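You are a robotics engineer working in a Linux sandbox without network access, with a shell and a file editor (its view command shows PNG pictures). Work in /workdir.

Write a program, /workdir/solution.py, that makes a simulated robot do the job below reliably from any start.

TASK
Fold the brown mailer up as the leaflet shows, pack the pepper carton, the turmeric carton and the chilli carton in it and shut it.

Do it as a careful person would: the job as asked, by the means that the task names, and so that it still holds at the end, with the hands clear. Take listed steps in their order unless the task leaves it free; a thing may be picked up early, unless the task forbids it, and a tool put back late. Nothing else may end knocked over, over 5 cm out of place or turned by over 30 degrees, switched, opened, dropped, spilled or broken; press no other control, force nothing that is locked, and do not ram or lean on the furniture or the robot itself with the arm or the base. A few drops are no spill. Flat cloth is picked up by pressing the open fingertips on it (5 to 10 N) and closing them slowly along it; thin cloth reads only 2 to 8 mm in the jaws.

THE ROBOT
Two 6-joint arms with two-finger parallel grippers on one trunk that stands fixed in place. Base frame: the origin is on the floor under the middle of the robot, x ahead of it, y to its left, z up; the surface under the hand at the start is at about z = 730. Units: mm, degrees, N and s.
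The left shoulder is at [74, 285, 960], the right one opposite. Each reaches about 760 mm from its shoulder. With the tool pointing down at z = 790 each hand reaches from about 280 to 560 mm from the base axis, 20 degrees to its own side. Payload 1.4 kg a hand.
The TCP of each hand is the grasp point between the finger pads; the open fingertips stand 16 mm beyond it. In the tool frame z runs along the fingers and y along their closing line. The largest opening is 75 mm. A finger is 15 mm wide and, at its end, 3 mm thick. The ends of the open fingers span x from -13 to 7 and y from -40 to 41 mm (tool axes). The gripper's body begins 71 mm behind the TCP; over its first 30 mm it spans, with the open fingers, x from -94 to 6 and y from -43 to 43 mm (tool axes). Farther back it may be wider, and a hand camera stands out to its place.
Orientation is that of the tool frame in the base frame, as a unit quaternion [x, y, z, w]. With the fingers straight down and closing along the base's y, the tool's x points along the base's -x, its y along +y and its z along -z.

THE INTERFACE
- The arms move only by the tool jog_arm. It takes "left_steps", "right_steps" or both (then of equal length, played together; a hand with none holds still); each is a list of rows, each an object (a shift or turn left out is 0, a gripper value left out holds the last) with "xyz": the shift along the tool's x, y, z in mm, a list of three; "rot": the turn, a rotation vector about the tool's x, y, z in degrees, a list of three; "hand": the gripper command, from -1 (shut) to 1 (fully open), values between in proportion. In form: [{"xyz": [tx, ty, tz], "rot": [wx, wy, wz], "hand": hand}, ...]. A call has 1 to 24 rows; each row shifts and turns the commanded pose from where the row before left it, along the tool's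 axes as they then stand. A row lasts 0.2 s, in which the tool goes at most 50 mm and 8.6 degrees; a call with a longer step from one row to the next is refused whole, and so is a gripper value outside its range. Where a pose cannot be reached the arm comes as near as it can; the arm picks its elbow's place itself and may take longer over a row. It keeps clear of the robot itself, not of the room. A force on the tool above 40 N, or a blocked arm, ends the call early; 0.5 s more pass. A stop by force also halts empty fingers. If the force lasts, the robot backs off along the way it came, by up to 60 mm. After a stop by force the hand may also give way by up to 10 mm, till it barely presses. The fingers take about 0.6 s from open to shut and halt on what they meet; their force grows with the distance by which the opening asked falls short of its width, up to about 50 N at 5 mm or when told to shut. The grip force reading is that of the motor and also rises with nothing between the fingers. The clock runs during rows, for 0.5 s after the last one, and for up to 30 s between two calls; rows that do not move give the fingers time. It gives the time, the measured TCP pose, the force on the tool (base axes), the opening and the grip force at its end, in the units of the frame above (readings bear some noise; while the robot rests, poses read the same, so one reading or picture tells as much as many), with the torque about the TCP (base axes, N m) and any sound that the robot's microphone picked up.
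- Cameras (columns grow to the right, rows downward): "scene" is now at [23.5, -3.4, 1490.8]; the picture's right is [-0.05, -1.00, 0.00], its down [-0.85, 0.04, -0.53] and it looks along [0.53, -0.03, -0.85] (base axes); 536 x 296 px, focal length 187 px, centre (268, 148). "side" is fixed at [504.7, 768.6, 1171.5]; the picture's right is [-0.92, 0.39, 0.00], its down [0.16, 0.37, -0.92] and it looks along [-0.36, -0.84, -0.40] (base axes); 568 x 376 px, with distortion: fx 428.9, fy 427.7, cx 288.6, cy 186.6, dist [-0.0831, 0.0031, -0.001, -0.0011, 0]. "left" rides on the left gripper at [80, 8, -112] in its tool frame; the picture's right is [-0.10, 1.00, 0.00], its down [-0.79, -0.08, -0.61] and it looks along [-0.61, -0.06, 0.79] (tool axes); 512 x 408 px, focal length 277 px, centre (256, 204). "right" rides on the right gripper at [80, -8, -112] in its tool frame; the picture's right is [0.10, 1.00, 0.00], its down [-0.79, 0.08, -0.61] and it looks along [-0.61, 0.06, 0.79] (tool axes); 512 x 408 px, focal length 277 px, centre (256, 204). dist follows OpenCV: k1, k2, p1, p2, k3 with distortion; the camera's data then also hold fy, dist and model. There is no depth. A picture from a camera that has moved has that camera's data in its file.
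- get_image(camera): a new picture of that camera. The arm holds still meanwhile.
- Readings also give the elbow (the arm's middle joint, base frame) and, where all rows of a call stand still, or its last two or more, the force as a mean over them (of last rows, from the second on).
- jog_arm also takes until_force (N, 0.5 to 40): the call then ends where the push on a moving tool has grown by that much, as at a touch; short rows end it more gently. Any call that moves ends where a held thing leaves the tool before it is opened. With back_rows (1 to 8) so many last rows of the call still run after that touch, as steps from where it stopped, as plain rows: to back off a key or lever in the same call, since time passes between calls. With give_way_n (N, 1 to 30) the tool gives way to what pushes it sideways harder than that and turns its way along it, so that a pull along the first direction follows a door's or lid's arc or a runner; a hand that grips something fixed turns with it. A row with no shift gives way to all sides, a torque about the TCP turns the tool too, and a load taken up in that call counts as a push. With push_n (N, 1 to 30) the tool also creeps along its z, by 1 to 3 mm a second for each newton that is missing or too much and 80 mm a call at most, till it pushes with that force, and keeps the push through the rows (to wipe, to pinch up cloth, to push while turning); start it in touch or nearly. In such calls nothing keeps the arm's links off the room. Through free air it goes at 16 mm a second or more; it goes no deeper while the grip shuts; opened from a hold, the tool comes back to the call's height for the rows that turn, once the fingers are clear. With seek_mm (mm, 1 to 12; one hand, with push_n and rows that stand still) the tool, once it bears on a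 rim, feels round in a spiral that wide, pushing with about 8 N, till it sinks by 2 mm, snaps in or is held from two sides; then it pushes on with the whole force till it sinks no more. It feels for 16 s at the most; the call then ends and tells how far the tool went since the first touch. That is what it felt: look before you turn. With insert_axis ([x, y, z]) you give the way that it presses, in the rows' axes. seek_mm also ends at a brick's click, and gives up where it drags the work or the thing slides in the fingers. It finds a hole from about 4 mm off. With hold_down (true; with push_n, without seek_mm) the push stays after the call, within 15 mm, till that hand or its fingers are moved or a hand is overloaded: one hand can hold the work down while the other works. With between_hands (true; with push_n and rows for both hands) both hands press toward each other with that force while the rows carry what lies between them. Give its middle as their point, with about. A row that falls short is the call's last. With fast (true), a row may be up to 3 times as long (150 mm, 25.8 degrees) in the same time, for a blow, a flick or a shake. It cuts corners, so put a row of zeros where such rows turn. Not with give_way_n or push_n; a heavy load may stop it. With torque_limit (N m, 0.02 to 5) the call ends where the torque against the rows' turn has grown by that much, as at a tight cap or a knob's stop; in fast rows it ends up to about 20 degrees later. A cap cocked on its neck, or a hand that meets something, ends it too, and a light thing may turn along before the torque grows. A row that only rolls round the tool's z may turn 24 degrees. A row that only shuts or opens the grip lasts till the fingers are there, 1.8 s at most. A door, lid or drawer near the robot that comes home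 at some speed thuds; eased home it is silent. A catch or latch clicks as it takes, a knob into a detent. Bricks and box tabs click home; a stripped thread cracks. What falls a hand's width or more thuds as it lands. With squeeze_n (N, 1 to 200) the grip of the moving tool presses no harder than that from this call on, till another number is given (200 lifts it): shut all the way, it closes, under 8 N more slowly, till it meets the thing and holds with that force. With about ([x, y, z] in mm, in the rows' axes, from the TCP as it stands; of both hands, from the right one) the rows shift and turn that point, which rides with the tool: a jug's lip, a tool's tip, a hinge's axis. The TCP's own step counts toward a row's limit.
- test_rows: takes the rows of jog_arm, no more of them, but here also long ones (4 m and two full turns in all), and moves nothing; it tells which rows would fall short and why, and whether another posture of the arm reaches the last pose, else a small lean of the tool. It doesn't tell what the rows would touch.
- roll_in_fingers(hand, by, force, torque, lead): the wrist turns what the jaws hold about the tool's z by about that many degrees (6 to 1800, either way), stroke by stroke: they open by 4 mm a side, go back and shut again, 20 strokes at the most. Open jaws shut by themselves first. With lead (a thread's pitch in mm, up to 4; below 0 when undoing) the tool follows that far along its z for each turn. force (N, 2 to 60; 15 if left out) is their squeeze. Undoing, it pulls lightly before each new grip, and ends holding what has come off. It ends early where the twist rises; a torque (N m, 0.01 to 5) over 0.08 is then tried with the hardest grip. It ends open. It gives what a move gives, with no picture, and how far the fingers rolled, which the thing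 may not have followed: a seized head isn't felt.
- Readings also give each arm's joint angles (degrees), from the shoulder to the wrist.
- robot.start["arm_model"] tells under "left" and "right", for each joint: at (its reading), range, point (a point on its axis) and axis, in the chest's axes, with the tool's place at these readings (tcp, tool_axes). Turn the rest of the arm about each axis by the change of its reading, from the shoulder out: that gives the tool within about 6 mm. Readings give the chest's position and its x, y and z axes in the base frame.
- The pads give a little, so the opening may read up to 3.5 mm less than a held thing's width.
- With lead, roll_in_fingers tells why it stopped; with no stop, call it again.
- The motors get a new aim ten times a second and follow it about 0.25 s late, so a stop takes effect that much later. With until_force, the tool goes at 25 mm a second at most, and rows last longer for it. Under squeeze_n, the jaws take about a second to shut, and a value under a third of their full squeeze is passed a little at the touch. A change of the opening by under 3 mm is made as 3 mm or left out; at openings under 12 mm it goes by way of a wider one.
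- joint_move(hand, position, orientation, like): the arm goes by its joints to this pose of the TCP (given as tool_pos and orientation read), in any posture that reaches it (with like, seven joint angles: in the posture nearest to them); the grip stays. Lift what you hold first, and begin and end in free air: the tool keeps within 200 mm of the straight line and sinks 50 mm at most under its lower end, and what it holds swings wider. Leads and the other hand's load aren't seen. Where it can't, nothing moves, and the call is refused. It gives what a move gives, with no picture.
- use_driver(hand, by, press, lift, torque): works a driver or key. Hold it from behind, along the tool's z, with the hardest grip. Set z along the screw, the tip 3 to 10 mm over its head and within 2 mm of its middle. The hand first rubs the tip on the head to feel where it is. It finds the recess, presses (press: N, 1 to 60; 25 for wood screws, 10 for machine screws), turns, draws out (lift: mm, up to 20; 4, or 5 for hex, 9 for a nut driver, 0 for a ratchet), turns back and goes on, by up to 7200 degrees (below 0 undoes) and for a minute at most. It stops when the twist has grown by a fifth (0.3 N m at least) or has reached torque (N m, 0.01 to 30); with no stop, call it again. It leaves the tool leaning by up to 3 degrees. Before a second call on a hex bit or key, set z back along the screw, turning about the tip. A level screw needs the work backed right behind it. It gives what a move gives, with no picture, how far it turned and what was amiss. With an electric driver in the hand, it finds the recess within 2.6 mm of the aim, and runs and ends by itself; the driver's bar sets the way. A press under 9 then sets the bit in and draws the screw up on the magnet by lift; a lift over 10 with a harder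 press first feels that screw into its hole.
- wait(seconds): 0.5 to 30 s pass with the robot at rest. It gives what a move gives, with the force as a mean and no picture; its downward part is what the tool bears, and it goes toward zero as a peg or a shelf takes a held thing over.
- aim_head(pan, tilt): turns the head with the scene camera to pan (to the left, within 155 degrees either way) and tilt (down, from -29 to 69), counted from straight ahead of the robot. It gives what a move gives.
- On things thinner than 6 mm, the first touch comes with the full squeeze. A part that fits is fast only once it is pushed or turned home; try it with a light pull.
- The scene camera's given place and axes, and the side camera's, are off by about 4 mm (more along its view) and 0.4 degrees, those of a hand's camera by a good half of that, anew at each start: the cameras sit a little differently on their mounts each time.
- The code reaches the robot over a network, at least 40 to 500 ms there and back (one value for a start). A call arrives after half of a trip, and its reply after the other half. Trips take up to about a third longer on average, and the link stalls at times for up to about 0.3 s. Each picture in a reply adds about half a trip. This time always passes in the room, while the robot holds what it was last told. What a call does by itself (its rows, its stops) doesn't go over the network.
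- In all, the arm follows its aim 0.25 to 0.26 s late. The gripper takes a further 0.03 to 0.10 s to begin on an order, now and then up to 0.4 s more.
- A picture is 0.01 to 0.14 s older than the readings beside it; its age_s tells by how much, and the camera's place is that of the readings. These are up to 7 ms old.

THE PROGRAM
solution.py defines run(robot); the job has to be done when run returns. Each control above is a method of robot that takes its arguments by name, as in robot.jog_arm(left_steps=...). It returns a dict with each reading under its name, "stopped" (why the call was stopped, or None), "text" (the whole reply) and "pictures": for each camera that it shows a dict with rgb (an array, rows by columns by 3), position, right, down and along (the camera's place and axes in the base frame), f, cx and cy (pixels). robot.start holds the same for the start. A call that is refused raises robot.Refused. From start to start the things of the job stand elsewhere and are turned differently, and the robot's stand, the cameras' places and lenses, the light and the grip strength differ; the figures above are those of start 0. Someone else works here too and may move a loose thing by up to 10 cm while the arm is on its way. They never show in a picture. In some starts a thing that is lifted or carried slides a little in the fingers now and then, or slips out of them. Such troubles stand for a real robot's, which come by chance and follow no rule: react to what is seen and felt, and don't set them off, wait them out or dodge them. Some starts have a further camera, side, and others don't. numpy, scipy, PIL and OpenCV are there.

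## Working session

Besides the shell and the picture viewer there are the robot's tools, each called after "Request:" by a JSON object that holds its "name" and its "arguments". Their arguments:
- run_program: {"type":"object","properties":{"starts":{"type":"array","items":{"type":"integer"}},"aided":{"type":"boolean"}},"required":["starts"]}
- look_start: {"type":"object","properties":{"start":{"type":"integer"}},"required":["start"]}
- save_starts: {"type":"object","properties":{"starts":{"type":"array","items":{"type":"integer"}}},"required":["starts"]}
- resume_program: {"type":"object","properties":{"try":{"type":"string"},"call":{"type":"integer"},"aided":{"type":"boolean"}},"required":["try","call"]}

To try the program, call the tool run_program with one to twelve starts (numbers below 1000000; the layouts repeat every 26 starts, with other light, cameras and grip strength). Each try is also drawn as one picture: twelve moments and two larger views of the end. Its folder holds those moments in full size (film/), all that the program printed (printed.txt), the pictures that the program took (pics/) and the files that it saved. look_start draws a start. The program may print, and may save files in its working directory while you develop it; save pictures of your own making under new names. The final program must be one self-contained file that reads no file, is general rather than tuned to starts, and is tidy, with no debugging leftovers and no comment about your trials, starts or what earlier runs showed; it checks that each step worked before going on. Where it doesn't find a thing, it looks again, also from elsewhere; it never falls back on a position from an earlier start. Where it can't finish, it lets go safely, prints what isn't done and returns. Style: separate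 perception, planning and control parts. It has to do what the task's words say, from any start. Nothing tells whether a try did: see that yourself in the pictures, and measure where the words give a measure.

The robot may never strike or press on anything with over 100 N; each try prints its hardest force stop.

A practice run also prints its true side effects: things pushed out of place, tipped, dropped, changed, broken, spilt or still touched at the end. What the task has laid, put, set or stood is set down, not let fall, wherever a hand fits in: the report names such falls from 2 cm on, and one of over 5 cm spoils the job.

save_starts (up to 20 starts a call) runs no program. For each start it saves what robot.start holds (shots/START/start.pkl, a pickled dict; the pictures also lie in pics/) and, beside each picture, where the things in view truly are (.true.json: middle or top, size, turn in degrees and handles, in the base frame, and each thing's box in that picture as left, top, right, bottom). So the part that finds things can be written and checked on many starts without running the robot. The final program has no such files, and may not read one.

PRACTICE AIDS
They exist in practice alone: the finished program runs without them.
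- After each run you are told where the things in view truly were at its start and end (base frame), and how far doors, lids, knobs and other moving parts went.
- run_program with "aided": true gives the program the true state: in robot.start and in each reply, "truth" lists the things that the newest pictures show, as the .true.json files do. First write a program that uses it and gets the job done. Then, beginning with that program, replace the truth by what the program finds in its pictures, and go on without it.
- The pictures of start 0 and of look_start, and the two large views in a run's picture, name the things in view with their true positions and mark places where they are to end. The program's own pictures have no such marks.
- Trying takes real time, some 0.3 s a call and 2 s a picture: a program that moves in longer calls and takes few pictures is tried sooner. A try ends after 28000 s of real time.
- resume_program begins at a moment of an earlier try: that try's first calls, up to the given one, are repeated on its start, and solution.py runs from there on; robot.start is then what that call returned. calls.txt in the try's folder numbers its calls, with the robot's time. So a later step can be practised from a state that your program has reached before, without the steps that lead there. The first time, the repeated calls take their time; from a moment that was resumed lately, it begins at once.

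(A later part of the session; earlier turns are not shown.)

```bash
cd /workdir && cat src/arms.py src/route.py src/main.py src/solid.py
```

```text
RIGHT, LEFT = 1, -1
TIP = np.array([0.0, 0.0, 16.0])


class Trouble(Exception):
    """A step that cannot be carried on as planned."""


class NoWay(Trouble):
    """A place to which a hand finds no way; nothing has moved."""


class Failure(Exception):
    """A step that did not work for all its tries."""


@dataclass
class Aim:
    """Where a point of the hand shall be, how the hand is turned and opened, and how hard it pushes there."""
    point: np.ndarray
    R: np.ndarray
    tip: np.ndarray = field(default_factory=TIP.copy)
    force: np.ndarray = field(default_factory=lambda: np.zeros(3))
    opening: float = 0.0

    def pose(self):
        return pose(self.R, self.point - self.R @ self.tip)

    def moved(self, shift):
        return replace(self, point=self.point + shift, force=np.zeros(3))

    def backed(self, way):
        return self.moved(-way * self.R[:, 2])

    def opened(self, opening):
        return replace(self, opening=float(opening))

    def towards(self, goal, t):
        mix = lambda a, b: a + (b - a) * t
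        return Aim(mix(self.point, goal.point), self.R @ from_rotvec(t * rotvec(self.R.T @ goal.R)),
                   mix(self.tip, goal.tip), mix(self.force, goal.force), mix(self.opening, goal.opening))


class Arm:
    """One arm: its geometry as calibrated, and what it was last told."""
    STIFFNESS = np.array([280.0, 280.0, 280.0, 22.0, 20.0, 15.0])
    USUAL = np.array([10.0, 40.0, 95.0, 35.0, 75.0, 0.0])

    def __init__(self, side, start):
        self.side = side
        self.name = 'right' if side == RIGHT else 'left'
        self.kin = Kinematics(start['arm_model'][self.name], np.array(start['chest position']))
        self.shape = ArmShape(self.kin, side)
        along, right = unit([-0.61, 0.061 * side, 0.792]), unit([0.1 * side, 1, 0])
        self.eye_design = pose(np.column_stack([right, np.cross(along, right), along]), [80, -8 * side, -111.5])
        self.set_errors(np.zeros(24))
        self.read(start)
        self.sent_opening = self.width
        self.forget()

    def set_errors(self, errors):
        """Six numbers each: the foot's pose, the joints' offsets, how these change with the angle, and the camera's seat."""
        self.errors = errors
        foot, self.zeros, self.slopes, seat = errors.reshape(4, 6)
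        self.mount = nudge(self.kin.base, foot)
        self.eye = self.eye_design @ nudge(np.zeros(3), seat)

    def recalibrate(self, errors):
        """Takes a new calibration; the hand stays where it is, so its aim changes."""
        q = self.solve(replace(self.aim, force=np.zeros(3)))
        self.set_errors(errors)
        T = self.pose_at(q)
        self.aim = replace(self.aim, point=apply(T, self.aim.tip), R=T[:3, :3])

    def swing(self, q):
        return np.sin(np.radians(q - self.USUAL))

    def offsets(self, q):
        return self.zeros + self.slopes * self.swing(q)

    def read(self, reply):
        n = self.name
        self.reading = pose(Rot.from_quat(reply[n + '_orientation']).as_matrix(), reply[n + '_tool_pos'])
        self.width = reply[n + '_gripper_width']
        self.force = np.array(reply.get(n + '_mean force', reply[n + '_contact_force']))

    def forget(self):
        """Take the measured pose for the commanded one."""
        self.command = self.reading.copy()
        self.rest_at(self.joints(), self.sent_opening)

    def rest_at(self, q, opening):
        T = self.pose_at(q)
        self.aim = Aim(apply(T, TIP), T[:3, :3], opening=opening)

    def joints(self):
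        return self.kin.ik(self.reading)

    def pose_at(self, q):
        return self.mount @ self.kin.fk(q + self.offsets(q))

    def where(self, tip=None):
        """Where a point of the hand is by the readings."""
        return apply(self.pose_at(self.joints()), self.aim.tip if tip is None else tip)

    def solve(self, aim):
        """The joint command for an aim, its push included."""
        q = self.kin.ik(inv(self.mount) @ aim.pose())
        if aim.force.any():
            q = q + np.degrees(self.kin.torques(q, apply(inv(self.mount), aim.point), aim.force) / self.STIFFNESS)
        return q - self.offsets(q - self.offsets(q))

    def margin(self, aim):
        return self.kin.margin(self.solve(aim))

    def nearest(self, aim):
        """The aim, with the hand leaned about its point as little as the joints need."""
        if self.margin(aim) > 1.5:
            return aim
        leaned = lambda turn: replace(aim, R=from_rotvec(turn) @ aim.R)
        turn, _ = climb(lambda turn: min(self.margin(leaned(turn)), 2) - 0.2 * np.linalg.norm(turn), np.zeros(3), [4, 4, 4])
        return leaned(turn) if np.linalg.norm(turn) < 11 else aim

    def solids(self, q, opening):
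        return self.shape.solids(q + self.offsets(q), opening, self.mount)


class Driver:
    """Turns aims and joint paths into the robot's rows."""
    ROWS, ROW_MM, ROW_DEG = 24, 48.0, 8.3

    def __init__(self, robot):
        self.robot = robot
        self.arms = {side: Arm(side, robot.start) for side in (RIGHT, LEFT)}
        self.heard = ''

    def note(self, reply):
        for arm in self.arms.values():
            arm.read(reply)
        self.reply = reply
        self.heard += str(reply.get('heard') or '')

    def sounds(self):
        """What was heard since this was last asked."""
        heard, self.heard = self.heard, ''
        return heard

    def move(self, ways, speed=60.0, rest=0):
        """Each hand goes through its aims on straight lines; the hands pass aims of the same number together."""
        ways = {s: [self.arms[s].nearest(aim) for aim in (w if isinstance(w, list) else [w])] for s, w in ways.items()}
        count = max(map(len, ways.values()))
        ways = {s: [self.arms[s].aim] + w + w[-1:] * (count - len(w)) for s, w in ways.items()}
        paths = {s: [] for s in ways}
        for k in range(count):
            rows = max(self.rows_between(w[k], w[k + 1], speed) for w in ways.values())
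            for s, w in ways.items():
                for t in np.arange(1, rows + 1) / rows:
                    aim = w[k].towards(w[k + 1], t)
                    q = self.arms[s].solve(aim)
                    if self.arms[s].kin.margin(q) < 0:
                        raise NoWay(f'the {self.arms[s].name} hand does not reach {aim.point.round()}')
                    paths[s].append((q, aim.opening))
        self.play(paths, rest)
        for s, w in ways.items():
            self.arms[s].aim = w[-1]

    @staticmethod
    def rows_between(a, b, speed):
        way = np.linalg.norm(b.point - a.point) + np.linalg.norm(b.force - a.force) + abs(b.opening - a.opening) / 3
        return max(1, int(np.ceil(max(way / (0.2 * speed), np.linalg.norm(rotvec(a.R.T @ b.R)) / 6.0) - 1e-6)))

    def play(self, paths, rest=0):
        """Runs lists of (joint angles, opening), one entry a row or more where the step is too long."""
        count = max(map(len, paths.values())) + rest
        paths = {s: p + p[-1:] * (count - len(p)) for s, p in paths.items()}
        rows = {s: [] for s in paths}
        for k in range(count):
            poses = {s: self.arms[s].kin.fk(p[k][0]) for s, p in paths.items()}
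            steps = {s: inv(self.arms[s].command) @ T for s, T in poses.items()}
            parts = 1 + int(max(self.haste(D, paths[s][max(k - 1, 0)][0], paths[s][k][0]) for s, D in steps.items()))
            for s, D in steps.items():
                rows[s] += self.split(self.arms[s], D, parts, paths[s][k][1], paths[s][-1][1])
                self.arms[s].command = poses[s]
        total = len(next(iter(rows.values())))
        size = int(np.ceil(total / np.ceil(total / self.ROWS)))
        for k in range(0, total, size):
            self.note(self.robot.jog_arm(**{self.arms[s].name + '_steps': r[k:k + size] for s, r in rows.items()}))
            hitch = self.reply['stopped'] or next((key for key in self.reply if 'out of reach' in key), None)
            if hitch:
                for s in rows:
                    self.arms[s].sent_opening = self.arms[s].width
                    self.arms[s].forget()
                raise Trouble(hitch)

    def haste(self, step, before, after):
        """How many rows a step is worth; an elbow that is almost straight has to go slowly."""
        elbow = 5 * abs(after[2] - before[2]) / max(min(before[2], after[2]), 20)
        return max(np.linalg.norm(step[:3, 3]) / self.ROW_MM, np.linalg.norm(rotvec(step[:3, :3])) / self.ROW_DEG, elbow)

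    @staticmethod
    def split(arm, D, parts, opening, last_opening):
        turn = rotvec(D[:3, :3]) / parts
        rows = [{'xyz': (from_rotvec(turn * k).T @ D[:3, 3] / parts).round(4).tolist(), 'rot': turn.round(5).tolist()}
                for k in range(parts)]
        change = abs(opening - arm.sent_opening)
        if change >= 3 or (change > 0.5 and opening == last_opening):
            rows[0]['hand'] = float(np.clip(opening / 37.5 - 1, -1, 1))
            arm.sent_opening = opening
        return rows

    def wait(self, seconds):
        self.note(self.robot.wait(seconds=seconds))


class Router:
    """Finds ways through free air, past the things on the board and the other arm."""
    ROOM = 14.0

    def __init__(self, arms, world):
        self.arms, self.world = arms, world

    def clearance(self, solids, things, other):
        """How far an arm is from the board and the things on it, and from the rest of the robot."""
        points, radii = solids.beads()
        room = min((self.world.headroom(points) - radii).min(), solids.distances(things).min(initial=99))
        return np.array([room, min((part.distances(points) - radii).min() for part in (TRUNK, other)) - 6])

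    def steps(self, arm, stations):
        """Joint angles and openings along straight lines in joint space, a row apart."""
        path = []
        for (q0, w0), (q1, w1) in zip(stations, stations[1:]):
            poses = [arm.kin.fk(q0 + (q1 - q0) * t) for t in np.linspace(0, 1, 5)]
            D = [inv(a) @ b for a, b in zip(poses, poses[1:])]
            rows = max(max(np.linalg.norm(d[:3, 3]) / 36, np.linalg.norm(rotvec(d[:3, :3])) / 8.0) for d in D) * 4
            rows = max(1, int(np.ceil(max(rows, np.abs(q1 - q0).max() / 12, abs(w1 - w0) / 25))))
            path += [(q0 + (q1 - q0) * t, w0 + (w1 - w0) * t) for t in np.arange(1, rows + 1) / rows]
        return path

    def candidates(self, arm, goal):
        start = arm.aim.moved(np.zeros(3))
        for height in (0, 45, 80, 125, 175, 235):
            for aside in (0, 70, 150):
                vias = []
                for aim in (start, goal):
                    lift = max(0.0, BOARD_Z + height - aim.point[2])
                    vias.append([aim.moved(lift * Z), aim.moved(lift * Z - arm.side * aside * Y)][:2 if aside else 1])
                stations = [(arm.solve(a), a.opening) for a in [start] + vias[0] + vias[1][::-1] + [goal]]
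                stations = stations[:1] + [s for s in stations[1:-1] if arm.kin.margin(s[0]) > 1] + stations[-1:]
                stations = [s for k, s in enumerate(stations) if k == 0 or np.abs(s[0] - stations[k - 1][0]).max() > 0.01 or s[1] != stations[k - 1][1]]
                yield self.steps(arm, stations) or stations

    def way(self, side, goal, other_aim):
        """The shortest free path of one arm to an aim, and how far its clearance falls short."""
        arm, mate = self.arms[side], self.arms[-side]
        if arm.margin(goal) < 0:
            raise NoWay(f'the {arm.name} hand does not reach {goal.point.round()}')
        things, other = self.world.obstacles(), mate.solids(mate.solve(other_aim), other_aim.opening)
        gap = lambda q, w: self.clearance(arm.solids(q, w), things, other)
        first = (arm.solve(arm.aim.moved(np.zeros(3))), arm.aim.opening)
        last = (arm.solve(goal), goal.opening)
        ends = [(first[0], gap(*first)), (last[0], np.maximum(gap(*last), [-99, 8]))]
        needed = lambda q: np.minimum(self.ROOM, np.minimum(*[g - 1 + 0.5 * np.abs(q - end).max() for end, g in ends]))
        best = None
        for path in sorted(self.candidates(arm, goal), key=len):
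            short = 0.0
            for (q0, w0), (q1, w1) in zip([first] + path, path):
                short = max([short] + [max(needed(q) - gap(q, max(w0, w1))) for q in ((q0 + q1) / 2, q1)])
                if best and short >= best[1]:
                    break
            if best is None or short < best[1]:
                best = (path, short)
            if short <= 0:
                break
        return best

    def together(self, paths):
        """Whether both arms keep apart when they run their paths at once."""
        at = lambda s, k: self.arms[s].solids(*paths[s][min(k, len(paths[s]) - 1)])
        gaps = []
        for k in range(max(map(len, paths.values()))):
            points, radii = at(LEFT, k).beads()
            gaps.append((at(RIGHT, k).distances(points) - radii).min())
        return min(gaps) > min(30.0, gaps[0] - 1, gaps[-1] - 1)

    def plan(self, goals):
        """A list of moves, each with the paths of one arm or both."""
        if len(goals) == 1:
            (side, goal), = goals.items()
            options = [{side: self.way(side, goal, self.arms[-side].aim)}]
        else:
            options = []
            for s in goals:
                options.append({s: self.way(s, goals[s], self.arms[-s].aim), -s: self.way(-s, goals[-s], goals[s])})
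                if max(short for _, short in options[-1].values()) <= 0:
                    break
        worst = lambda option: max(short for _, short in option.values())
        option = min(options, key=worst)
        if worst(option) > self.ROOM - 4:
            raise NoWay(f'no free way ({worst(option):.0f} mm short)')
        paths = {s: path for s, (path, _) in option.items()}
        return [paths] if len(paths) == 2 and self.together(paths) else [{s: p} for s, p in paths.items()]


def run(robot):
    job = Job(robot)
    try:
        job.work()
    except (Failure, Trouble, robot.Refused) as failure:
        print(f'Not done: {failure}, and the steps after it.')
        job.give_up()


def block(x, y, z, radius=0.0):
    """A box with rounded edges: (frame, half sizes of its core, radius)."""
    lo, hi = np.sort(np.array([x, y, z], float), axis=1).T
    return pose(np.eye(3), (lo + hi) / 2), (hi - lo) / 2 - radius, radius


def capsule(a, b, radius):
    a, b = np.asarray(a, float), np.asarray(b, float)
    z = unit(b - a)
    x = unit(np.cross(z, [0.3, 0.5, 0.8]))
    return pose(np.column_stack([x, np.cross(z, x), z]), (a + b) / 2), np.array([0, 0, np.linalg.norm(b - a) / 2]), radius


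class Solids:
    """A set of rounded boxes."""

    def __init__(self, frames, halves, radii):
        self.frames, self.halves, self.radii = np.array(frames), np.array(halves), np.array(radii)
        grids = []
        for half, radius in zip(self.halves, self.radii):
            ticks = [np.linspace(-h, h, 1 + int(np.ceil(2 * h / max(25.0, radius)))) for h in half]
            grids.append(np.stack(np.meshgrid(*ticks), -1).reshape(-1, 3))
        self.owner = np.repeat(np.arange(len(grids)), [len(g) for g in grids])
        self.grid = np.concatenate(grids)

    def placed(self, frames):
        other = copy(self)
        other.frames = frames
        return other

    def distances(self, points):
        """The distance of each point from each solid, below zero inside it."""
        local = (points[None] - self.frames[:, None, :3, 3]) @ self.frames[:, :3, :3]
        out = np.abs(local) - self.halves[:, None]
        return np.linalg.norm(np.maximum(out, 0), axis=2) + np.minimum(out.max(2), 0) - self.radii[:, None]

    def beads(self):
        """Points on the cores, with the radius around each."""
        frames = self.frames[self.owner]
        return np.einsum('nij,nj->ni', frames[:, :3, :3], self.grid) + frames[:, :3, 3], self.radii[self.owner]


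class ArmShape:
    """The room that an arm takes up."""
    FINGER = [(16, 2, -9, 4), (2, -12, -16, 6), (-12, -24, -28, 11), (-24, -36, -44, 16), (-36, -51, -70, 23), (-51, -66, -80, 23)]

    def __init__(self, kin, side):
        self.kin = kin
        camera = np.array([80, -8 * side, -112])
        hand = [block((-94, 6), (-43, 43), (-101, -66), 4), capsule((-44, 0, -115), (-44, 0, -175), 30),
                block(*np.column_stack([camera - 13, camera + 13]), 5), capsule((-20, 0, -125), camera, 5)]
        p, a = kin.points, kin.axes
        wrist = apply(kin.home, kin.wrist)
        out = unit(p[4] - wrist)
        fingers = [block((back, 7), (0, s * thick), (z0, z1)) for z0, z1, back, thick in self.FINGER for s in (-1, 1)]
        parts = [(5, kin.home @ T, half, radius) for T, half, radius in fingers + hand] + [
            (3, *capsule(wrist + 45 * out, wrist + 70 * out, 30)), (3, *capsule(p[3], wrist + 55 * out, 22)),
            (2, *capsule(p[3] - 15 * a[3], p[3] + 15 * a[3], 32)), (2, *capsule(p[2], p[3], 33))]
        self.links = [part[0] for part in parts]
        self.shut = Solids(*list(zip(*parts))[1:])
        self.spread = np.zeros_like(self.shut.frames)
        self.spread[:len(fingers), :3, 3] = np.outer([-0.5, 0.5] * len(self.FINGER), kin.home[:3, 1])

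    def solids(self, q, opening, mount):
        links = mount @ np.array(self.kin.frames(q))
        return self.shut.placed(links[self.links] @ (self.shut.frames + opening * self.spread))


TRUNK = Solids(*zip(block((-200, 162), (-430, 430), (793, 860)), *(capsule((60, y, 860), (60, y, 985), 66) for y in (-300, 300))))
```

```bash
cd /workdir && cat src/track.py src/cartons.py
```

```text
CREASES = [name for name in PANELS if name != 'base']
NUMBER = {name: k for k, name in enumerate(PANELS)}


def lineage(name):
    return [] if name == 'base' else lineage(PANELS[name][0]) + [name]


class Edges:
    """Short straight pieces of the mailer's cut edges and creases, and of the board's rim."""
    SAMPLES = 8
    BOARD = len(PANELS)

    def __init__(self):
        rows = []
        for k, (parent, _, _, outline) in enumerate(PANELS.values()):
            for points in self.pieces(outline, 22):
                along = unit(points[-1] - points[0])
                beside = set(panel_at(points.mean(0) + np.outer([-1, 1], np.cross(along, Z))).tolist()) - {k}
                if beside <= {-1, NUMBER.get(parent)}:
                    rows.append((points, k, max(beside, default=-1)))
        corners = np.array([[1, 1, 0], [-1, 1, 0], [-1, -1, 0], [1, -1, 0]]) * [*BOARD / 2, 0]
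        rows += [(points, self.BOARD, -1) for points in self.pieces(corners, 45)]
        self.points, self.panel, self.mate = map(np.array, zip(*rows))
        self.moved_by = np.array([[crease in lineage(name) for crease in CREASES] for name in [*PANELS, 'base']])[self.panel]

    def pieces(self, outline, longest):
        for a, b in zip(outline, np.roll(outline, -1, 0)):
            count = int(np.ceil(np.linalg.norm(b - a) / longest))
            if np.linalg.norm(b - a) > 8:
                t = (np.arange(count * self.SAMPLES) + 0.5) / (count * self.SAMPLES)
                yield from (a + (b - a) * t[:, None]).reshape(count, -1, 3)


EDGES = Edges()


def covered(points, eye, frames, exempt=lambda panel: False):
    """Which points lie behind a panel of the mailer."""
    hidden = np.zeros(points.shape[:-1], bool)
    way = np.linalg.norm(points - eye, axis=-1)
    for k, T in enumerate(frames):
        p, e = (points - T[:3, 3]) @ T[:3, :3], (eye - T[:3, 3]) @ T[:3, :3]
        t = p[..., 2] / (p[..., 2] - e[2] + 1e-9)
        hidden |= (t * way > 1.5) & (t < 1) & (panel_at(p + t[..., None] * (e - p)) == k) & np.logical_not(exempt(k))
    return hidden


class Sighting:
    """The pieces of edge that a picture should show, and how strongly it shows an edge at each offset across them."""
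    PAD = 9

    def __init__(self, picture, mailer, board, angles, reach, wanted=True):
        self.picture, eye = picture, picture.camera[:3, 3]
        self.frames = np.array([mailer @ F for F in panel_frames(angles).values()] + [board])
        self.reach, index = reach, np.flatnonzero(np.broadcast_to(wanted, len(EDGES.panel)))
        frames, flat = self.frames[EDGES.panel[index]], EDGES.points[index].copy()
        local_eye = np.einsum('nji,nj->ni', frames[:, :3, :3], eye - frames[:, :3, 3])
        on_board, crease = EDGES.panel[index] == EDGES.BOARD, EDGES.mate[index] >= 0
        side_seen = ((local_eye - flat[:, 0]) * np.cross(flat[:, -1] - flat[:, 0], Z)).sum(1) > 0
        flat[..., 2] = np.select([crease, on_board & side_seen], [0.8 * np.sign(local_eye[:, 2]), -BOARD_THICKNESS])[:, None]
        points = flat @ frames[:, :3, :3].transpose(0, 2, 1) + frames[:, None, :3, 3]
        pixels, depth = picture.project(points)
        own = lambda k: ((EDGES.panel[index] == k) | (EDGES.mate[index] == k))[:, None]
        shown = (picture.sample(picture.free, pixels) > 0.99) & (depth > 30) & ~covered(points, eye, self.frames[:-1], own)
        run = pixels[:, -1] - pixels[:, 0]
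        length = np.linalg.norm(run, axis=1)
        keep = (shown.sum(1) >= 5) & (length > 2.5) & (depth.min(1) > 30)
        self.index, self.points, self.on_board = index[keep], points[keep].mean(1), on_board[keep]
        if not keep.any():
            return
        self.pixels, shown, frames = pixels[keep].mean(1), shown[keep], frames[keep]
        self.normals = run[keep] @ [[0, 1], [-1, 0]] / length[keep, None]
        local = apply(inv(picture.camera), self.points)
        slant = (self.normals * local[:, :2]).sum(1) / local[:, 2]
        self.gradient = np.column_stack([self.normals, -slant]) * picture.f / local[:, 2:] @ picture.camera[:3, :3].T
        fold = np.array([0.0] + [angles[name] for name in CREASES] + [0.0])[EDGES.panel[self.index]]
        self.band = crease[keep] & (np.abs(fold) < 25) & (local_eye[keep, 2] > 0)
        in_plane = np.linalg.norm(np.cross(self.gradient, frames[:, :3, 2]), axis=1)
        self.step = np.where(self.band, np.clip(in_plane, 0.6, 2.5), 1.0)
        self.weight = np.minimum(1, length[keep] * shown.mean(1) / 10) * np.where(self.on_board, 0.5, 1)
        offsets = np.arange(-reach - self.PAD, reach + self.PAD + 1)[:, None, None] * (self.step[:, None] * self.normals)
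        grid = pixels[keep][:, None] + offsets.transpose(1, 0, 2)[:, :, None]
        free = picture.sample(picture.free, grid) * shown[:, None]
        profile = (picture.sample(picture.tones, grid) * free[..., None]).sum(2) / (free.sum(2)[..., None] + 1e-6)
        self.table = self.respond(profile, free.sum(2) > 3.5)

    def respond(self, profile, known):
        """Cut edges and folds show as a step or a thin dark line, flat creases as a dark band."""
        span = lambda data, a, b: sum(np.roll(data, -t, 1) for t in range(a, b + 1)) / (b - a + 1)
        light = profile[..., 0]
        step = (span(profile, 1, 2) - span(profile, -2, -1)) / STEP_SCALE
        line = (np.minimum(span(light, 2, 3), span(light, -3, -2)) - light) / LINE_SCALE
        band = ((span(light, 4, 6) + span(light, -6, -4)) / 2 - span(light, -1, 1)
                - 0.3 * np.abs(span(light, 4, 6) - span(light, -6, -4))) / BAND_SCALE
        power = np.where(self.band[:, None], np.maximum(band, 0) ** 2, (step ** 2).sum(2) + np.maximum(line, 0) ** 2)
        strength = np.log1p(power) * (np.where(self.band[:, None], span(known * 1.0, -6, 6), span(known * 1.0, -3, 3)) > 0.99)
        return np.tanh(np.maximum(strength - span(strength, -5, 5), 0) / PEAK_SCALE)[:, self.PAD:-self.PAD]

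    def peaks(self):
        """The offset (pixels) and strength of the likeliest edge across each piece."""
        ticks = np.arange(-self.reach, self.reach + 1)
        best = (self.table * np.exp(-0.5 * (ticks / self.reach) ** 2)).argmax(1)
        near = self.table ** 2 * (np.abs(ticks - ticks[best, None]) <= 2)
        return (near @ ticks) / (near.sum(1) + 1e-9) * self.step, self.table[np.arange(len(best)), best]

    def support(self):
        """How well each piece is borne out close to its expected place."""
        return self.table[:, self.reach - 1:self.reach + 2].max(1)


LINE_SCALE, BAND_SCALE, PEAK_SCALE = 0.025, 0.02, 0.8


def twists(T):
    """Columns of (turn, shift) for a degree about, and a millimetre along, each axis of a frame."""
    turns = T[:3, :3] * np.pi / 180
    return np.block([[turns, np.zeros((3, 3))], [np.cross(T[:3, 3], turns.T).T, T[:3, :3]]])


def hinge_twist(T, point, axis):
    turn = T[:3, :3] @ axis * np.pi / 180
    return np.r_[turn, np.cross(apply(T, point), turn)]


def joined(sightings, part):
    """One array for the pieces of all pictures."""
    return np.concatenate([part(seen) for seen in sightings] or [[]])


class Tracker:
    """Keeps the mailer's pose, its fold angles and the arms' calibration in step with the pictures (a Kalman filter).

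    The state ends with what holds for one look only: how the mailer rocks, and how each hand wobbles."""
    MAILER, BOARD, FOLDS = slice(0, 3), slice(3, 6), slice(6, 22)
    ARM, KEPT, ROCK = {RIGHT: slice(22, 46), LEFT: slice(46, 70)}, slice(0, 70), slice(70, 73)
    LEVEL, UPRIGHT = [3, 4, 2], [0, 1, 5]
    ARM_SPREAD = [0.7] * 3 + [7, 7, 3] + [1.2, 1.5, 1.5, 2.2, 2.2, 2.5] + [0.5, 1.2, 1.2, 1.2, 1.2, 0.7] + [0.3] * 3 + [1.5, 1.5, 2.5]
    ROCK_SPREAD, WOBBLE_SPREAD = [0.7, 0.7, 0.7], [0.25] * 3 + [0.8] * 3
    FINGERTIPS = np.array([[6.3, -39.5, 16.0], [6.3, 39.5, 16.0]])
    UNSURE, BORNE_OUT = 3.0, 0.6

    def __init__(self, arms, world):
        self.arms, self.world = arms, world
        self.cov = np.diag(np.r_[[5, 5, 1.5], [6, 6, 0.7], [0.3] * 16, self.ARM_SPREAD * 2] ** 2)
        self.random = np.random.default_rng(0)
        self.pictures, self.fits = [], dict.fromkeys(arms, 0)

    def loosen(self, shift=0.0, turn=0.0, **folds):
        """The mailer may have moved, and these creases turned, by about so much."""
        more = np.zeros(len(self.cov))
        more[self.MAILER] = np.square([shift, shift, turn])
        more[self.FOLDS] = np.maximum(np.square([folds.get(name, 0.0) for name in CREASES]) - np.diag(self.cov)[self.FOLDS], 0)
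        self.cov += np.diag(more)

    def settle(self, **folds):
        """These creases are known to be at these angles."""
        self.world.angles.update(folds)
        rows = [self.FOLDS.start + CREASES.index(name) for name in folds]
        self.cov[rows] = self.cov[:, rows] = 0
        self.cov[rows, rows] = 1

    def doubts(self):
        return dict(zip(CREASES, np.sqrt(np.diag(self.cov)[self.FOLDS])))

    def knows_arms(self, closely=False):
        """Whether both arms have been seen in a first few postures, or in many."""
        return min(self.fits.values()) >= (8 if closely else 2)

    def wobble(self, picture):
        first = self.ROCK.stop + 6 * self.pictures.index(picture)
        return slice(first, first + 6)

    def gather(self):
        w, x = self.world, np.zeros(self.ROCK.stop + 6 * len(self.pictures))
        x[self.MAILER], x[self.BOARD] = ([*T[:2, 3], heading(T)] for T in (w.mailer, w.board))
        x[self.FOLDS] = [w.angles[name] for name in CREASES]
        for side, arm in self.arms.items():
            x[self.ARM[side]] = arm.errors
        return x

    def adopt(self, x):
        w = self.world
        w.mailer, w.board = level(*x[self.MAILER], BOARD_Z + 1), level(*x[self.BOARD], BOARD_Z)
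        w.angles.update(zip(CREASES, x[self.FOLDS]))
        for side, arm in self.arms.items():
            arm.recalibrate(x[self.ARM[side]].copy())
        self.place_cameras(x)

    def place_cameras(self, x):
        for side, arm in self.arms.items():
            arm.set_errors(x[self.ARM[side]])
        for picture in self.pictures:
            if picture.arm:
                picture.follow_arm(x[self.wobble(picture)])

    def sight(self, x, reach, wanted=True):
        """The edges as they would lie in the pictures if the state were x."""
        self.place_cameras(x)
        mailer = level(*x[self.MAILER], BOARD_Z + 1) @ nudge(np.zeros(3), np.insert(x[self.ROCK], [2, 2, 2], 0))
        model = mailer, level(*x[self.BOARD], BOARD_Z), dict(zip(CREASES, x[self.FOLDS]))
        return [seen for picture in self.pictures if len((seen := Sighting(picture, *model, reach, wanted)).index)]

    def slopes(self, seen):
        """By how many pixels each piece moves across itself for each part of the state."""
        lever, picture = np.column_stack([np.cross(seen.points, seen.gradient), seen.gradient]), seen.picture
        J, on_mailer = np.zeros((len(lever), self.ROCK.stop + 6 * len(self.pictures))), ~seen.on_board[:, None]
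        mailer, board = (twists(pose(np.eye(3), T[:3, 3])) for T in seen.frames[[0, -1]])
        J[:, self.MAILER] = lever @ mailer[:, self.LEVEL] * on_mailer
        J[:, self.ROCK] = lever @ twists(seen.frames[0])[:, self.UPRIGHT] * on_mailer
        J[:, self.BOARD] = lever @ board[:, self.LEVEL] * ~on_mailer
        hinges = [hinge_twist(seen.frames[NUMBER[name]], *PANELS[name][1:3]) for name in CREASES]
        J[:, self.FOLDS] = lever @ np.transpose(hinges) * EDGES.moved_by[seen.index]
        if arm := picture.arm:
            q = picture.joints
            links = arm.mount @ np.array(arm.kin.frames(q + arm.offsets(q)))
            joints = np.transpose([hinge_twist(*joint) for joint in zip(links, arm.kin.points, arm.kin.axes)])
            parts = [twists(pose(np.eye(3), arm.kin.base)), joints, joints * arm.swing(q), twists(picture.camera)]
            J[:, self.ARM[arm.side]] = -lever @ np.hstack(parts)
            J[:, self.wobble(picture)] = -lever @ twists(picture.tool)
        return J

    def search(self, x, cov, wanted):
        """The likeliest state over a wide range, found by drawing ever closer samples."""
        J = joined(self.sight(x, 2, wanted), lambda seen: self.slopes(seen) / seen.step[:, None])
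        if len(J) < 8:
            return x
        spread = np.sqrt(np.percentile(((J @ cov) * J).sum(1), 80))
        reach = int(np.clip(3 * spread, 6, 70))
        sightings = self.sight(x, reach, wanted)
        table, weight = joined(sightings, lambda seen: seen.table), joined(sightings, lambda seen: seen.weight)
        values, vectors = np.linalg.eigh(cov)
        root = vectors * np.sqrt(np.maximum(values, 0))
        _, sizes, modes = np.linalg.svd(J @ root, full_matrices=False)
        basis = root @ modes[sizes >= min(0.3 * np.sqrt(len(J)), sizes[0])].T
        moves, rows, ticks = np.float32(J @ basis), np.arange(len(J)), np.arange(-reach, reach + 1)

        def scores(z, width):
            soft = (table[:, :, None] * np.exp(-0.5 * ((ticks[:, None] - ticks) / width) ** 2, dtype=np.float32)).max(1)
            soft = np.pad((soft - soft.mean(1, keepdims=True) * (reach > 12)) * weight[:, None], ((0, 0), (1, 1)))
            cells = np.clip(np.float32(z) @ moves.T + reach + 1.5, 0, len(ticks) + 1).astype(np.int32)
            return soft[rows, cells].sum(1) - 0.25 * (z ** 2).sum(1)

        z, width = self.random.normal(size=(6000, basis.shape[1])) * 1.2, max(spread / 4, 1.5)
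        whitening = 1 / np.sqrt((moves ** 2).mean(0))
        for _ in range(9):
            best = z[np.argsort(scores(z, width))[-40:]]
            z = np.repeat(best, 40, 0)
            z += self.random.normal(size=z.shape) * np.minimum(0.7 * width * whitening, 0.6) * (np.arange(len(z)) % 40 > 0)[:, None]
            width = max(0.72 * width, 1.2)
        return x + basis @ best[-1]

    def scan(self, x, crease, unsure):
        """The angle of one crease at which the panels that hang on it are borne out best."""
        k = self.FOLDS.start + CREASES.index(crease)
        others = [n for n, name in enumerate(CREASES) if name in unsure and crease in lineage(name)[:-1]]
        wanted = EDGES.moved_by[:, CREASES.index(crease)] & ~(EDGES.moved_by[:, others].any(1) & (EDGES.mate != NUMBER[crease]))
        wanted &= (EDGES.panel != NUMBER[crease]) | (EDGES.mate < 0)

        def score(angle):
            sightings = self.sight(np.r_[x[:k], angle, x[k + 1:]], 2, wanted)
            surprise = min(0.25 * ((angle - x[k]) / unsure[crease]) ** 2, 2.0)
            return joined(sightings, lambda seen: (seen.support() - 0.3) * seen.weight).sum() - surprise

        return max([x[k], *np.arange(-46, 136, 2.0)], key=score)

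    def hunt(self, pictures):
        """Places (x, y, yaw) far around the last one at which the mailer's edges lie best on like edges of the pictures."""
        world, yaws = self.world, np.arange(-52, 53, 4.0)
        shifts = np.mgrid[-138:139:6, -138:139:6, :1].reshape(3, -1).T
        scores = np.zeros((len(yaws), len(shifts)))
        for picture in pictures:
            maps = picture.edge_maps()
            for row, yaw in zip(scores, yaws):
                seen = Sighting(picture, world.mailer @ pose(rot(Z, yaw)), world.board, world.angles, 1, EDGES.panel < EDGES.BOARD)
                if len(seen.index):
                    pixels = np.clip(picture.project(seen.points + shifts[:, None])[0] + 0.5, 0, np.array(maps.shape[1::-1]) - 1).astype(int)
                    ways = np.rint(np.arctan2(*seen.normals.T[::-1]) / np.pi * maps.shape[2]).astype(int) % maps.shape[2]
                    row += maps[pixels[..., 1], pixels[..., 0], ways] @ seen.weight
        for _ in range(3):
            k, n = np.unravel_index(scores.argmax(), scores.shape)
            yield [*(world.mailer[:3, 3] + shifts[n])[:2], heading(world.mailer) + yaws[k]]
            scores[np.ix_(np.abs(yaws - yaws[k]) < 10, np.linalg.norm(shifts - shifts[n], axis=1) < 20)] = -np.inf

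    def fingertips(self, picture):
        """Rows of (slopes, miss in pixels) that tie the camera's seat to the open fingertips in its picture."""
        rows, seat = [], slice(self.ARM[picture.arm.side].stop - 6, self.ARM[picture.arm.side].stop)
        for tip in apply(picture.tool, self.FINGERTIPS):
            pixel, _ = picture.project(tip)
            grid = pixel + np.dstack(np.meshgrid(np.arange(-12, 12, 0.25), np.arange(-12, 16, 0.25)))
            light = np.exp(picture.sample(picture.tones, grid)[..., 0])
            dark, bright = np.percentile(light[-16:], 20), np.percentile(light[:12], 5)
            finger = light < (dark + bright) / 2
            top = finger.any(1).argmax()
            cap = grid[top:top + 8][finger[top:top + 8]]
            if bright > 2 * dark and finger[top:].any(1).all() and 12 < top < 84 and np.ptp(cap[:, 0]) < 9:
                miss = np.array([cap[:, 0].mean(), cap[0, 1]]) - pixel
                J = np.zeros((2, self.ROCK.stop + 6 * len(self.pictures)))
                moved = [picture.camera @ inv(nudge(np.zeros(3), change)) @ inv(picture.camera) for change in np.eye(6)]
                J[:, seat] = np.transpose([picture.project(apply(T, tip))[0] - pixel for T in moved])
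                if miss @ np.linalg.solve(J[:, seat] @ self.cov[seat, seat] @ J[:, seat].T + np.eye(2), miss) < 14:
                    rows += zip(J, miss)
        return rows

    def refine(self, prior, x, cov, wanted=True):
        """The state and its covariance after pulling each piece to the edge next to it."""
        after = cov
        for reach in (4, 3, 3):
            sightings = self.sight(x, reach, wanted)
            if not sightings:
                break
            miss, strength = joined(sightings, lambda seen: np.transpose(seen.peaks())).T
            noise = 1.0 + (0.8 * joined(sightings, lambda seen: np.linalg.norm(seen.gradient, axis=1))) ** 2
            weight = joined(sightings, lambda seen: seen.weight) * np.maximum(strength - 0.15, 0) / (noise + miss ** 2)
            J = joined(sightings, self.slopes)
            for picture in self.pictures:
                for row, off in self.fingertips(picture) if picture.arm and picture.opening > 73 else ():
                    J, miss, weight = np.vstack([J, row]), np.r_[miss, off], np.r_[weight, 0.5]
            after = np.linalg.solve(np.eye(len(x)) + cov @ (J.T * weight) @ J, cov)
            x = prior + after @ (J.T * weight) @ (miss + J @ (x - prior))
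        return x, (after + after.T) / 2

    def fit(self, start):
        """The share of the mailer's edges that the pictures bear out, the state and its covariance, from a first guess."""
        cov = np.diag(np.r_[np.zeros(self.KEPT.stop), self.ROCK_SPREAD, self.WOBBLE_SPREAD * len(self.pictures)] ** 2)
        cov[self.KEPT, self.KEPT] = self.cov
        unsure = {name: doubt for name, doubt in self.doubts().items() if doubt > self.UNSURE}
        loose = EDGES.moved_by[:, [CREASES.index(name) for name in unsure]].sum(1)
        sure = loose <= (np.isin(EDGES.panel, [NUMBER[name] for name in unsure]) & (EDGES.mate >= 0))
        prior, x = start.copy(), self.search(start, cov, sure)
        if unsure:
            x, _ = self.refine(prior, x, cov, sure)
        for crease in unsure:
            k = self.FOLDS.start + CREASES.index(crease)
            prior[k] = x[k] = self.scan(x, crease, unsure)
        x, cov = self.refine(prior, x, cov)
        self.sightings = self.sight(x, 2)
        weight = joined(self.sightings, lambda seen: seen.weight * ~seen.on_board)
        return joined(self.sightings, Sighting.support) @ weight / (weight.sum() + 3), x, cov[self.KEPT, self.KEPT]

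    def update(self, pictures, far=False):
        """Fits the model to pictures, near the last pose or far around it, and keeps a fit that they bear out."""
        self.pictures = pictures
        before = self.gather()
        starts = [np.r_[place, before[self.MAILER.stop:]] for place in self.hunt(pictures)] if far else [before]
        self.share, x, cov = max(map(self.fit, starts), key=lambda fit: fit[0])
        self.place_cameras(before)
        if self.share < self.BORNE_OUT:
            return False
        for side, arm in self.arms.items():
            self.fits[side] += any(picture.arm is arm for picture in pictures)
        self.cov = cov
        self.adopt(x)
        return True


class CartonFinder:
    """Finds the cartons on the board by their colour against the wood, and fits a box's outline to each."""
    COLOURS = {'pepper': (-0.35, -0.06), 'turmeric': (-0.02, 0.57), 'chilli': (0.65, 0.01)}
    MIDDLE = BOARD_Z + CARTON[2] / 2

    def __init__(self, picture, world):
        self.picture, self.world = picture, world
        self.pixels = np.dstack(np.indices(picture.free.shape)[::-1]).astype(float)
        ground = picture.on_plane(self.pixels, BOARD_Z)
        way = np.linalg.norm(ground - picture.camera[:3, 3], axis=2)
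        self.known = (picture.free > 0.5) & (world.board_margin(ground) > 3 + 0.008 * way)
        self.pixel_area = (way / picture.f) ** 2
        chroma = -np.diff(picture.logs, axis=2)
        self.chroma = chroma - (np.median(chroma[self.known], axis=0) if self.known.any() else 0)

    def blob(self, name):
        """The outline of the largest patch of a carton's colour, or None."""
        colour = np.array(self.COLOURS[name])
        along, across = (self.chroma @ axis / (colour @ colour) for axis in (colour, [-colour[1], colour[0]]))
        mask = np.uint8(self.known & (along > 0.55) & (np.abs(across) < 0.45 * along))
        size = 1 + 2 * int(5 / np.sqrt(np.median(self.pixel_area[mask > 0]))) if mask.any() else 1
        count, labels = cv2.connectedComponents(cv2.dilate(mask, np.ones((size, size))))
        areas = np.bincount(labels.ravel(), (mask * self.pixel_area).ravel(), count)
        return cv2.convexHull(np.int32(self.pixels[(labels == areas.argmax()) & (mask > 0)])) if areas.max() > 350 else None

    def outline(self, x):
        corners, _ = self.picture.project(apply(level(*x, self.MIDDLE), CARTON_CORNERS))
        return cv2.convexHull(np.float32(corners))[:, 0]

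    def cover(self, x, pixels):
        """How much of each pixel a carton at (x, y, yaw) covers."""
        hull = self.outline(x)
        normals = (np.roll(hull, -1, 0) - hull) @ [[0, 1], [-1, 0]]
        normals /= np.linalg.norm(normals, axis=1, keepdims=True)
        return np.clip((pixels @ normals.T - (hull * normals).sum(1)).min(1) + 0.5, 0, 1)

    def find(self, name):
        """By how many millimetres a carton's pose may be off, and that pose; or None."""
        picture, hull = self.picture, self.blob(name)
        if hull is None:
            return None
        patch = cv2.fillConvexPoly(np.zeros(self.known.shape, np.uint8), hull, 1) > 0
        centre = picture.on_plane(self.pixels[patch].mean(0), self.MIDDLE)
        points = picture.on_plane(self.pixels, self.MIDDLE + 6)
        near = np.linalg.norm(points - centre, axis=2) < 75
        stride = max(1, int(np.sqrt(near.sum() / 5000)))
        near &= (self.pixels % stride == 0).all(2)
        frames = [self.world.mailer @ F for F in panel_frames(self.world.angles).values()]
        unseen = ~self.known[near] | covered(points[near], picture.camera[:3, 3], frames)
        votes, pixels = np.where(patch[near], 1.0, np.where(unseen, -0.03, -1.0)), self.pixels[near]
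        score = lambda x: 100 * self.cover(x, pixels) @ votes / patch[near].sum()
        x, fit = max((climb(score, [*centre[:2], yaw], [6, 6, 12], 5) for yaw in (0, 60, 120)), key=lambda found: found[1])
        shown = patch.sum() / cv2.contourArea(self.outline(x))
        doubt = np.sqrt(self.pixel_area[patch].mean()) + 40 * max(0.0, 0.8 - shown) + 0.2 * max(0.0, 88 - fit)
        return (doubt, level(*x, self.MIDDLE)) if fit > 60 and shown > 0.2 else None


class Eyes:
    """Takes pictures and keeps the world up to date with them."""

    def __init__(self, robot, arms, world):
        self.robot, self.arms, self.world = robot, arms, world
        self.tracker = Tracker(arms, world)

    def picture(self, side=None, carton=None):
        """A picture from a hand's camera or the head's, without the robot and a carton that it holds."""
        arm = self.arms.get(side)
        name = arm.name if arm else 'scene'
        picture = Picture(self.robot.get_image(camera=name)['pictures'][name], arm)
        picture.hide(TRUNK)
        for other in self.arms.values():
            picture.hide(other.solids(other.joints(), other.width))
        if carton is not None:
            picture.hide(Solids([carton], [CARTON / 2], [3.0]))
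        return picture

    def find_blank(self, scene):
        """Looks all over the head's picture for the board and the flat blank."""
        view = TopView(scene, BOARD_Z)
        if self.world.board is None:
            self.world.board, _ = view.find_board()
        self.world.mailer = view.find_blank(self.world)[0] @ pose(p=Z)
        self.tracker.loosen(6, 2)
        return self.tracker.update([scene])

    def find_mailer(self, scene):
        """Looks in the head's picture for the mailer as it was last folded."""
        self.world.mailer = level(*next(self.tracker.hunt([scene])), BOARD_Z + 1)
        return True

    def find_cartons(self, pictures, names=CartonFinder.COLOURS, doubt=np.inf):
        """Notes the cartons that these pictures show, and tells by how much each may be off."""
        finders, doubts = [CartonFinder(picture, self.world) for picture in pictures], {}
        for name in names:
            if found := [sight for finder in finders if (sight := finder.find(name)) and sight[0] < doubt]:
                doubts[name], self.world.cartons[name] = min(found, key=lambda sight: sight[0])
        return doubts
```

```bash
cd /workdir && cat src/x_dev.py && cat tools/mk.sh tools/tr.sh tools/ed.py && ls tools runs | head -80
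```

```text
import pickle, zlib, time, traceback, sys
np.set_printoptions(suppress=True, precision=1, linewidth=160)
TRUE_NAMES = {'front wall': 'front', 'back wall': 'back', 'lid': 'lid', 'tuck flap': 'tuck'}
for _s in ('left', 'right'):
    for _a, _b in (('front ear', 'fear'), ('back ear', 'bear'), ('lid wing', 'wing'), ('outer wall', 'outer'), ('wall top', 'top'), ('inner wall', 'inner')):
        TRUE_NAMES[f'{_s} {_a}'] = _b + _s[0].upper()


class Stop(Exception):
    pass


class Spy:
    """Wraps the robot: logs calls and keeps the newest truth."""
    def __init__(self, robot):
        self.robot, self.start, self.Refused = robot, robot.start, robot.Refused
        self.things, self.log, self.last, self.before, self.fresh = {}, [], robot.start, 0, set()
        self.see(robot.start)

    def see(self, r):
        for t in r.get('truth') or []:
            self.things[t['name']] = t

    def __getattr__(self, name):
        def call(**k):
            r = getattr(self.robot, name)(**k)
            self.see(r)
            if 'time' in r: self.last = r
            keep = {a: b for a, b in r.items() if a not in ('text', 'pictures')}
            if name == 'get_image':
                self.fresh |= {t['name'] for t in r.get('truth') or []}
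                shot = r['pictures'][k['camera']]
                if shot: keep['shot'] = {a: b for a, b in shot.items() if a != 'rgb'}
            self.log.append(dict(call=name, args=k, reply=keep))
            return r
        return call

    def calls(self):
        return self.before + len(self.log)

    def angles(self):
        return {TRUE_NAMES[n[13:]]: t['now'] for n, t in self.things.items() if 'now' in t and n[13:] in TRUE_NAMES}

    def pose(self, name, z):
        t = self.things[name]
        return level(t['centre'][0], t['centre'][1], t['yaw'], z)


def state_of(job):
    tr = job.eyes.tracker
    return dict(arms={s: (a.command, a.aim.__dict__, a.sent_opening, a.errors, a.reading, a.width) for s, a in job.arms.items()},
                world=pickle.loads(pickle.dumps(job.world.__dict__)), cov=tr.cov.copy(), fits=dict(tr.fits),
                own={k: v for k, v in job.__dict__.items() if isinstance(v, (int, float, str, bool, set, type(None))) and not k.startswith('x_')})


def restore(job, state):
    job.world.__dict__.update(state['world'])
    job.__dict__.update(state['own'])
    job.eyes.tracker.cov, job.eyes.tracker.fits = state['cov'], state['fits']
    for s, (command, aim, opening, errors, reading, width) in state['arms'].items():
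        a = job.arms[s]
        a.set_errors(errors)
        a.command, a.aim, a.sent_opening, a.reading, a.width = command, Aim(**aim), opening, reading, width


class DevJob(Job):
    def __init__(self, robot):
        self.spy = Spy(robot)
        self.x_mock = type(robot).__name__ == 'Mock'
        super().__init__(self.spy)
        self.shown, self.looks, self.trace, self.x_depth = {}, [], open('trace.txt', 'w'), 0
        if self.x_mock:
            return robot.attach(self)
        eyes, tracker = self.eyes, self.eyes.tracker
        picture, update, find, play = eyes.picture, tracker.update, eyes.find_cartons, self.driver.play

        def picture2(side=None, *a):
            p = picture(side, *a)
            p.call, p.readings = len(self.spy.log) - 1, {s: (a.reading, a.width) for s, a in self.arms.items()}
            return p

        def update2(pictures, far=False):
            state, unsure = state_of(self), [n for n, d in tracker.doubts().items() if d > 3]
            t0 = time.process_time()
            ok = update(pictures, far)
            fresh = {TRUE_NAMES.get(n[13:]) for n in self.spy.fresh}
            self.looks.append(dict(state=state, pictures=[(p.call, p.arm and p.arm.side, p.readings) for p in pictures], things=dict(self.spy.things), fresh=fresh, ok=ok))
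            s = f'look{len(self.looks) - 1} {"".join(p.arm.name[0] if p.arm else "s" for p in pictures)} {tracker.share:.2f}{" FAR" * far}{"" if ok else " REJECTED"} {time.process_time() - t0:.1f}s'
            if ok and 'brown mailer' in self.spy.things:
                D, A, doubts = inv(self.spy.pose('brown mailer', 741)) @ self.world.mailer, self.spy.angles(), tracker.doubts()
                s += f' dM{np.r_[D[:2, 3], heading(D)]}'
                s += ''.join(f' {n}{"" if n in fresh else "?"}={A[n]:.0f}:{self.world.angles[n] - A[n]:+.0f}' + (f'~{doubts[n]:.0f}' if doubts[n] > 3 else '')
                             for n in A if n in unsure or (n in fresh and abs(self.world.angles[n] - A[n]) > 4))
                self.spy.fresh = set()
            self.say(s, False)
            return ok

        def find2(pictures, *a, **k):
            found = find(pictures, *a, **k)
            s = 'cartons'
            for n, d in found.items():
                s += f' {n} ~{d:.0f}'
                if n + ' carton' in self.spy.things:
                    T = self.spy.pose(n + ' carton', 748)
                    D, B = inv(T) @ self.world.cartons[n], inv(self.spy.pose('brown mailer', 741)) @ T
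                    s += f' at{T[:2, 3]} d{np.r_[(self.world.cartons[n] - T)[:2, 3], wrap(2 * heading(D)) / 2]}'
                    if np.abs(B[:2, 3]).max() < 80: s += f' BOX{np.r_[B[:2, 3], wrap(2 * heading(B)) / 2, self.spy.things[n + " carton"]["centre"][2]]}'
            self.say(s, False)
            return found

        def play2(*a):
            try:
                play(*a)
            finally:
                st = [f for f in traceback.extract_stack() if f.name not in ('play2', 'move', 'ensure', '<lambda>', 'stroke')]
                self.say('/'.join(f.name for f in st[-2:]))

        eyes.picture, tracker.update, eyes.find_cartons, self.driver.play = picture2, update2, find2, play2

    def say(self, tag, moved=True):
        s = f"#{self.spy.calls()} {self.spy.last['time']:.0f}s {tag}"
        if moved and 'brown mailer' in self.spy.things:
            ang = {n: a for n, a in self.spy.angles().items() if abs(a - self.shown.get(n, 0)) > 1.6}
            self.shown.update(ang)
            t, M = self.spy.things['brown mailer'], self.world.mailer
            s += f" M{t['centre'][0]:.0f},{t['centre'][1]:.0f},{t['yaw']:.0f}" + (f" tilt{t['tilt']}" if t['tilt'] else '') + ''.join(f' {n}={a:.0f}' for n, a in ang.items())
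            for side, arm in self.arms.items():
                if M is not None and (arm.name + '_steps') in self.spy.log[-1]['args'] and 'reach' not in tag:
                    f = np.array([side, 1, 1])
                    s += f" |{arm.name[0]} {(apply(inv(M), arm.where()) * f).round(0)} e{(M[:3, :3].T @ (arm.where() - arm.aim.point) * f).round(0) if 0 else ''} F{(M[:3, :3].T @ arm.force * f).round(0)} w{arm.width:.0f}".replace('. ', ' ').replace('.]', ']').replace(' e ', ' ')
            if self.spy.last.get('heard'): s += f" HEARD {self.spy.last['heard']}"
        print(s, file=self.trace, flush=True)

    def ensure(self, what, done, action, tries=3):
        def action2():
            n = self.spy.calls()
            if self.x_mock:
                print('==', what)
            else:
                self.say(f'== {what}', False)
                if self.x_depth == 1:
                    print(f"#{n} {self.spy.last['time']:.0f}s {what}")
                    pickle.dump(dict(state_of(self), things=self.spy.things, calls=n, model=self.spy.start['arm_model'], key=self.spy.last['left_tool_pos']), open(f'cp_{n:03d}.pkl', 'wb'))
            if STOP and STOP in what:
                raise Stop()
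            try:
                action()
            except Trouble as t:
                self.say(f'TROUBLE {t}', False)
                raise
        self.x_depth += 1
        try:
            super().ensure(what, done, action2, tries)
        finally:
            self.x_depth -= 1

    def save(self):
        pickle.dump({'log': self.spy.log, 'start': {k: v for k, v in self.spy.start.items() if k != 'pictures'}, 'looks': self.looks, 'before': self.spy.before}, open('log.pkl', 'wb'))


def run(robot):
    states = pickle.loads(zlib.decompress(bytes.fromhex(RESUME))) if RESUME else []
    state = min(states, key=lambda s: np.abs(np.subtract(s['key'], robot.start['left_tool_pos'])).sum()) if states else None
    if state:
        robot.start.setdefault('arm_model', state['model'])
        robot.start['truth'] = list(state['things'].values())
    job = DevJob(robot)
    if state:
        restore(job, state)
        job.spy.before = state['calls']
    try:
        (EXPERIMENT or Job.work)(job)
        print('ALL DONE', job.spy.last['time'])
    except Stop:
        print('stopped', job.spy.last['time'])
    except Exception:
        print("CRASH", " < ".join(f"{f.name}:{f.lineno}" for f in traceback.extract_tb(sys.exc_info()[2])[::-1][:6]), repr(sys.exc_info()[1]))
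    if not job.x_mock:
        job.save()
#!/bin/bash
# mk.sh: final program.  mk.sh dev [STOP] [run:call ...]: with the practice wrapper
cd /workdir
parts="src/kin.py src/blank.py src/solid.py src/arms.py src/world.py src/pic.py src/track.py src/cartons.py src/route.py src/stage.py src/strokes.py src/job.py"
if [ "$1" = dev ]; then
python3 - "${@:2}" > /tmp/x_head.py <<'Q'
import sys,glob,pickle,zlib
stop=sys.argv[1] if len(sys.argv)>1 and sys.argv[1]!='-' else ''
S=[]
for a in sys.argv[2:]:
    r,c=a.split(':'); S.append(pickle.load(open(glob.glob(f'/workdir/runs/{r}/cp_{int(c):03d}.pkl')[0],'rb')))
print(f'\nEXPERIMENT=None\nSTOP={stop!r}\nRESUME={zlib.compress(pickle.dumps(S)).hex() if S else ""!r}')
Q
cat $parts /tmp/x_head.py src/x_dev.py $EXP > solution.py
else cat $parts src/main.py > solution.py; fi
python3 -c "import ast;ast.parse(open('/workdir/solution.py').read())"; date
#!/bin/bash
# tr.sh run from-pattern [lines]
grep -v "reach M[-0-9,]*\( tilt[0-9]*\)\?$" /workdir/runs/$1/trace.txt | sed -n "/$2/,\$p" | sed 's/action2\///' | cut -c1-${W:-190} | head -${3:-40}
def sub(f,a,b,n=1):
    f='/workdir/src/'+f+'.py'; s=open(f).read(); assert s.count(a)>=1,(f,a); open(f,'w').write(s.replace(a,b) if n==0 else s.replace(a,b,n))
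def cut(f,a,b,new=''):
    f='/workdir/src/'+f+'.py'; s=open(f).read(); i=s.index(a); j=s.index(b,i+1) if b else len(s); open(f,'w').write(s[:i]+new+s[j:])
runs:
003_start0
004_start1
005_start1
006_start1
007_start1
008_start1
009_start1
010_start1
011_start1
012_start1
013_start1
014_start1
015_start1
016_start1
017_start1
018_start1
019_start1
020_start1
021_start1
022_start1
023_start1
024_start1
025_start1
026_start1
027_start1
028_start1
029_start1
030_start1
031_start1
032_start0
032_start10
032_start13
032_start18
033_start1
033_start12
033_start3
033_start7
034_start1
034_start10
034_start6
034_start7
035_start7
036_start1
037_start1
037_start10
037_start6
037_start7
038_start1
038_start14
038_start6
038_start7

tools:
cal0.py
cal1.py
dbg.py
dev.py
ed.py
flat0.py
fric.py
geo.py
last.sh
lay.py
lib.py
mk.sh
mock.py
opt.py
replay.py
stiff.py
t_flat.py
t_fold.py
t_hunt.py
tr.sh
up.py
```

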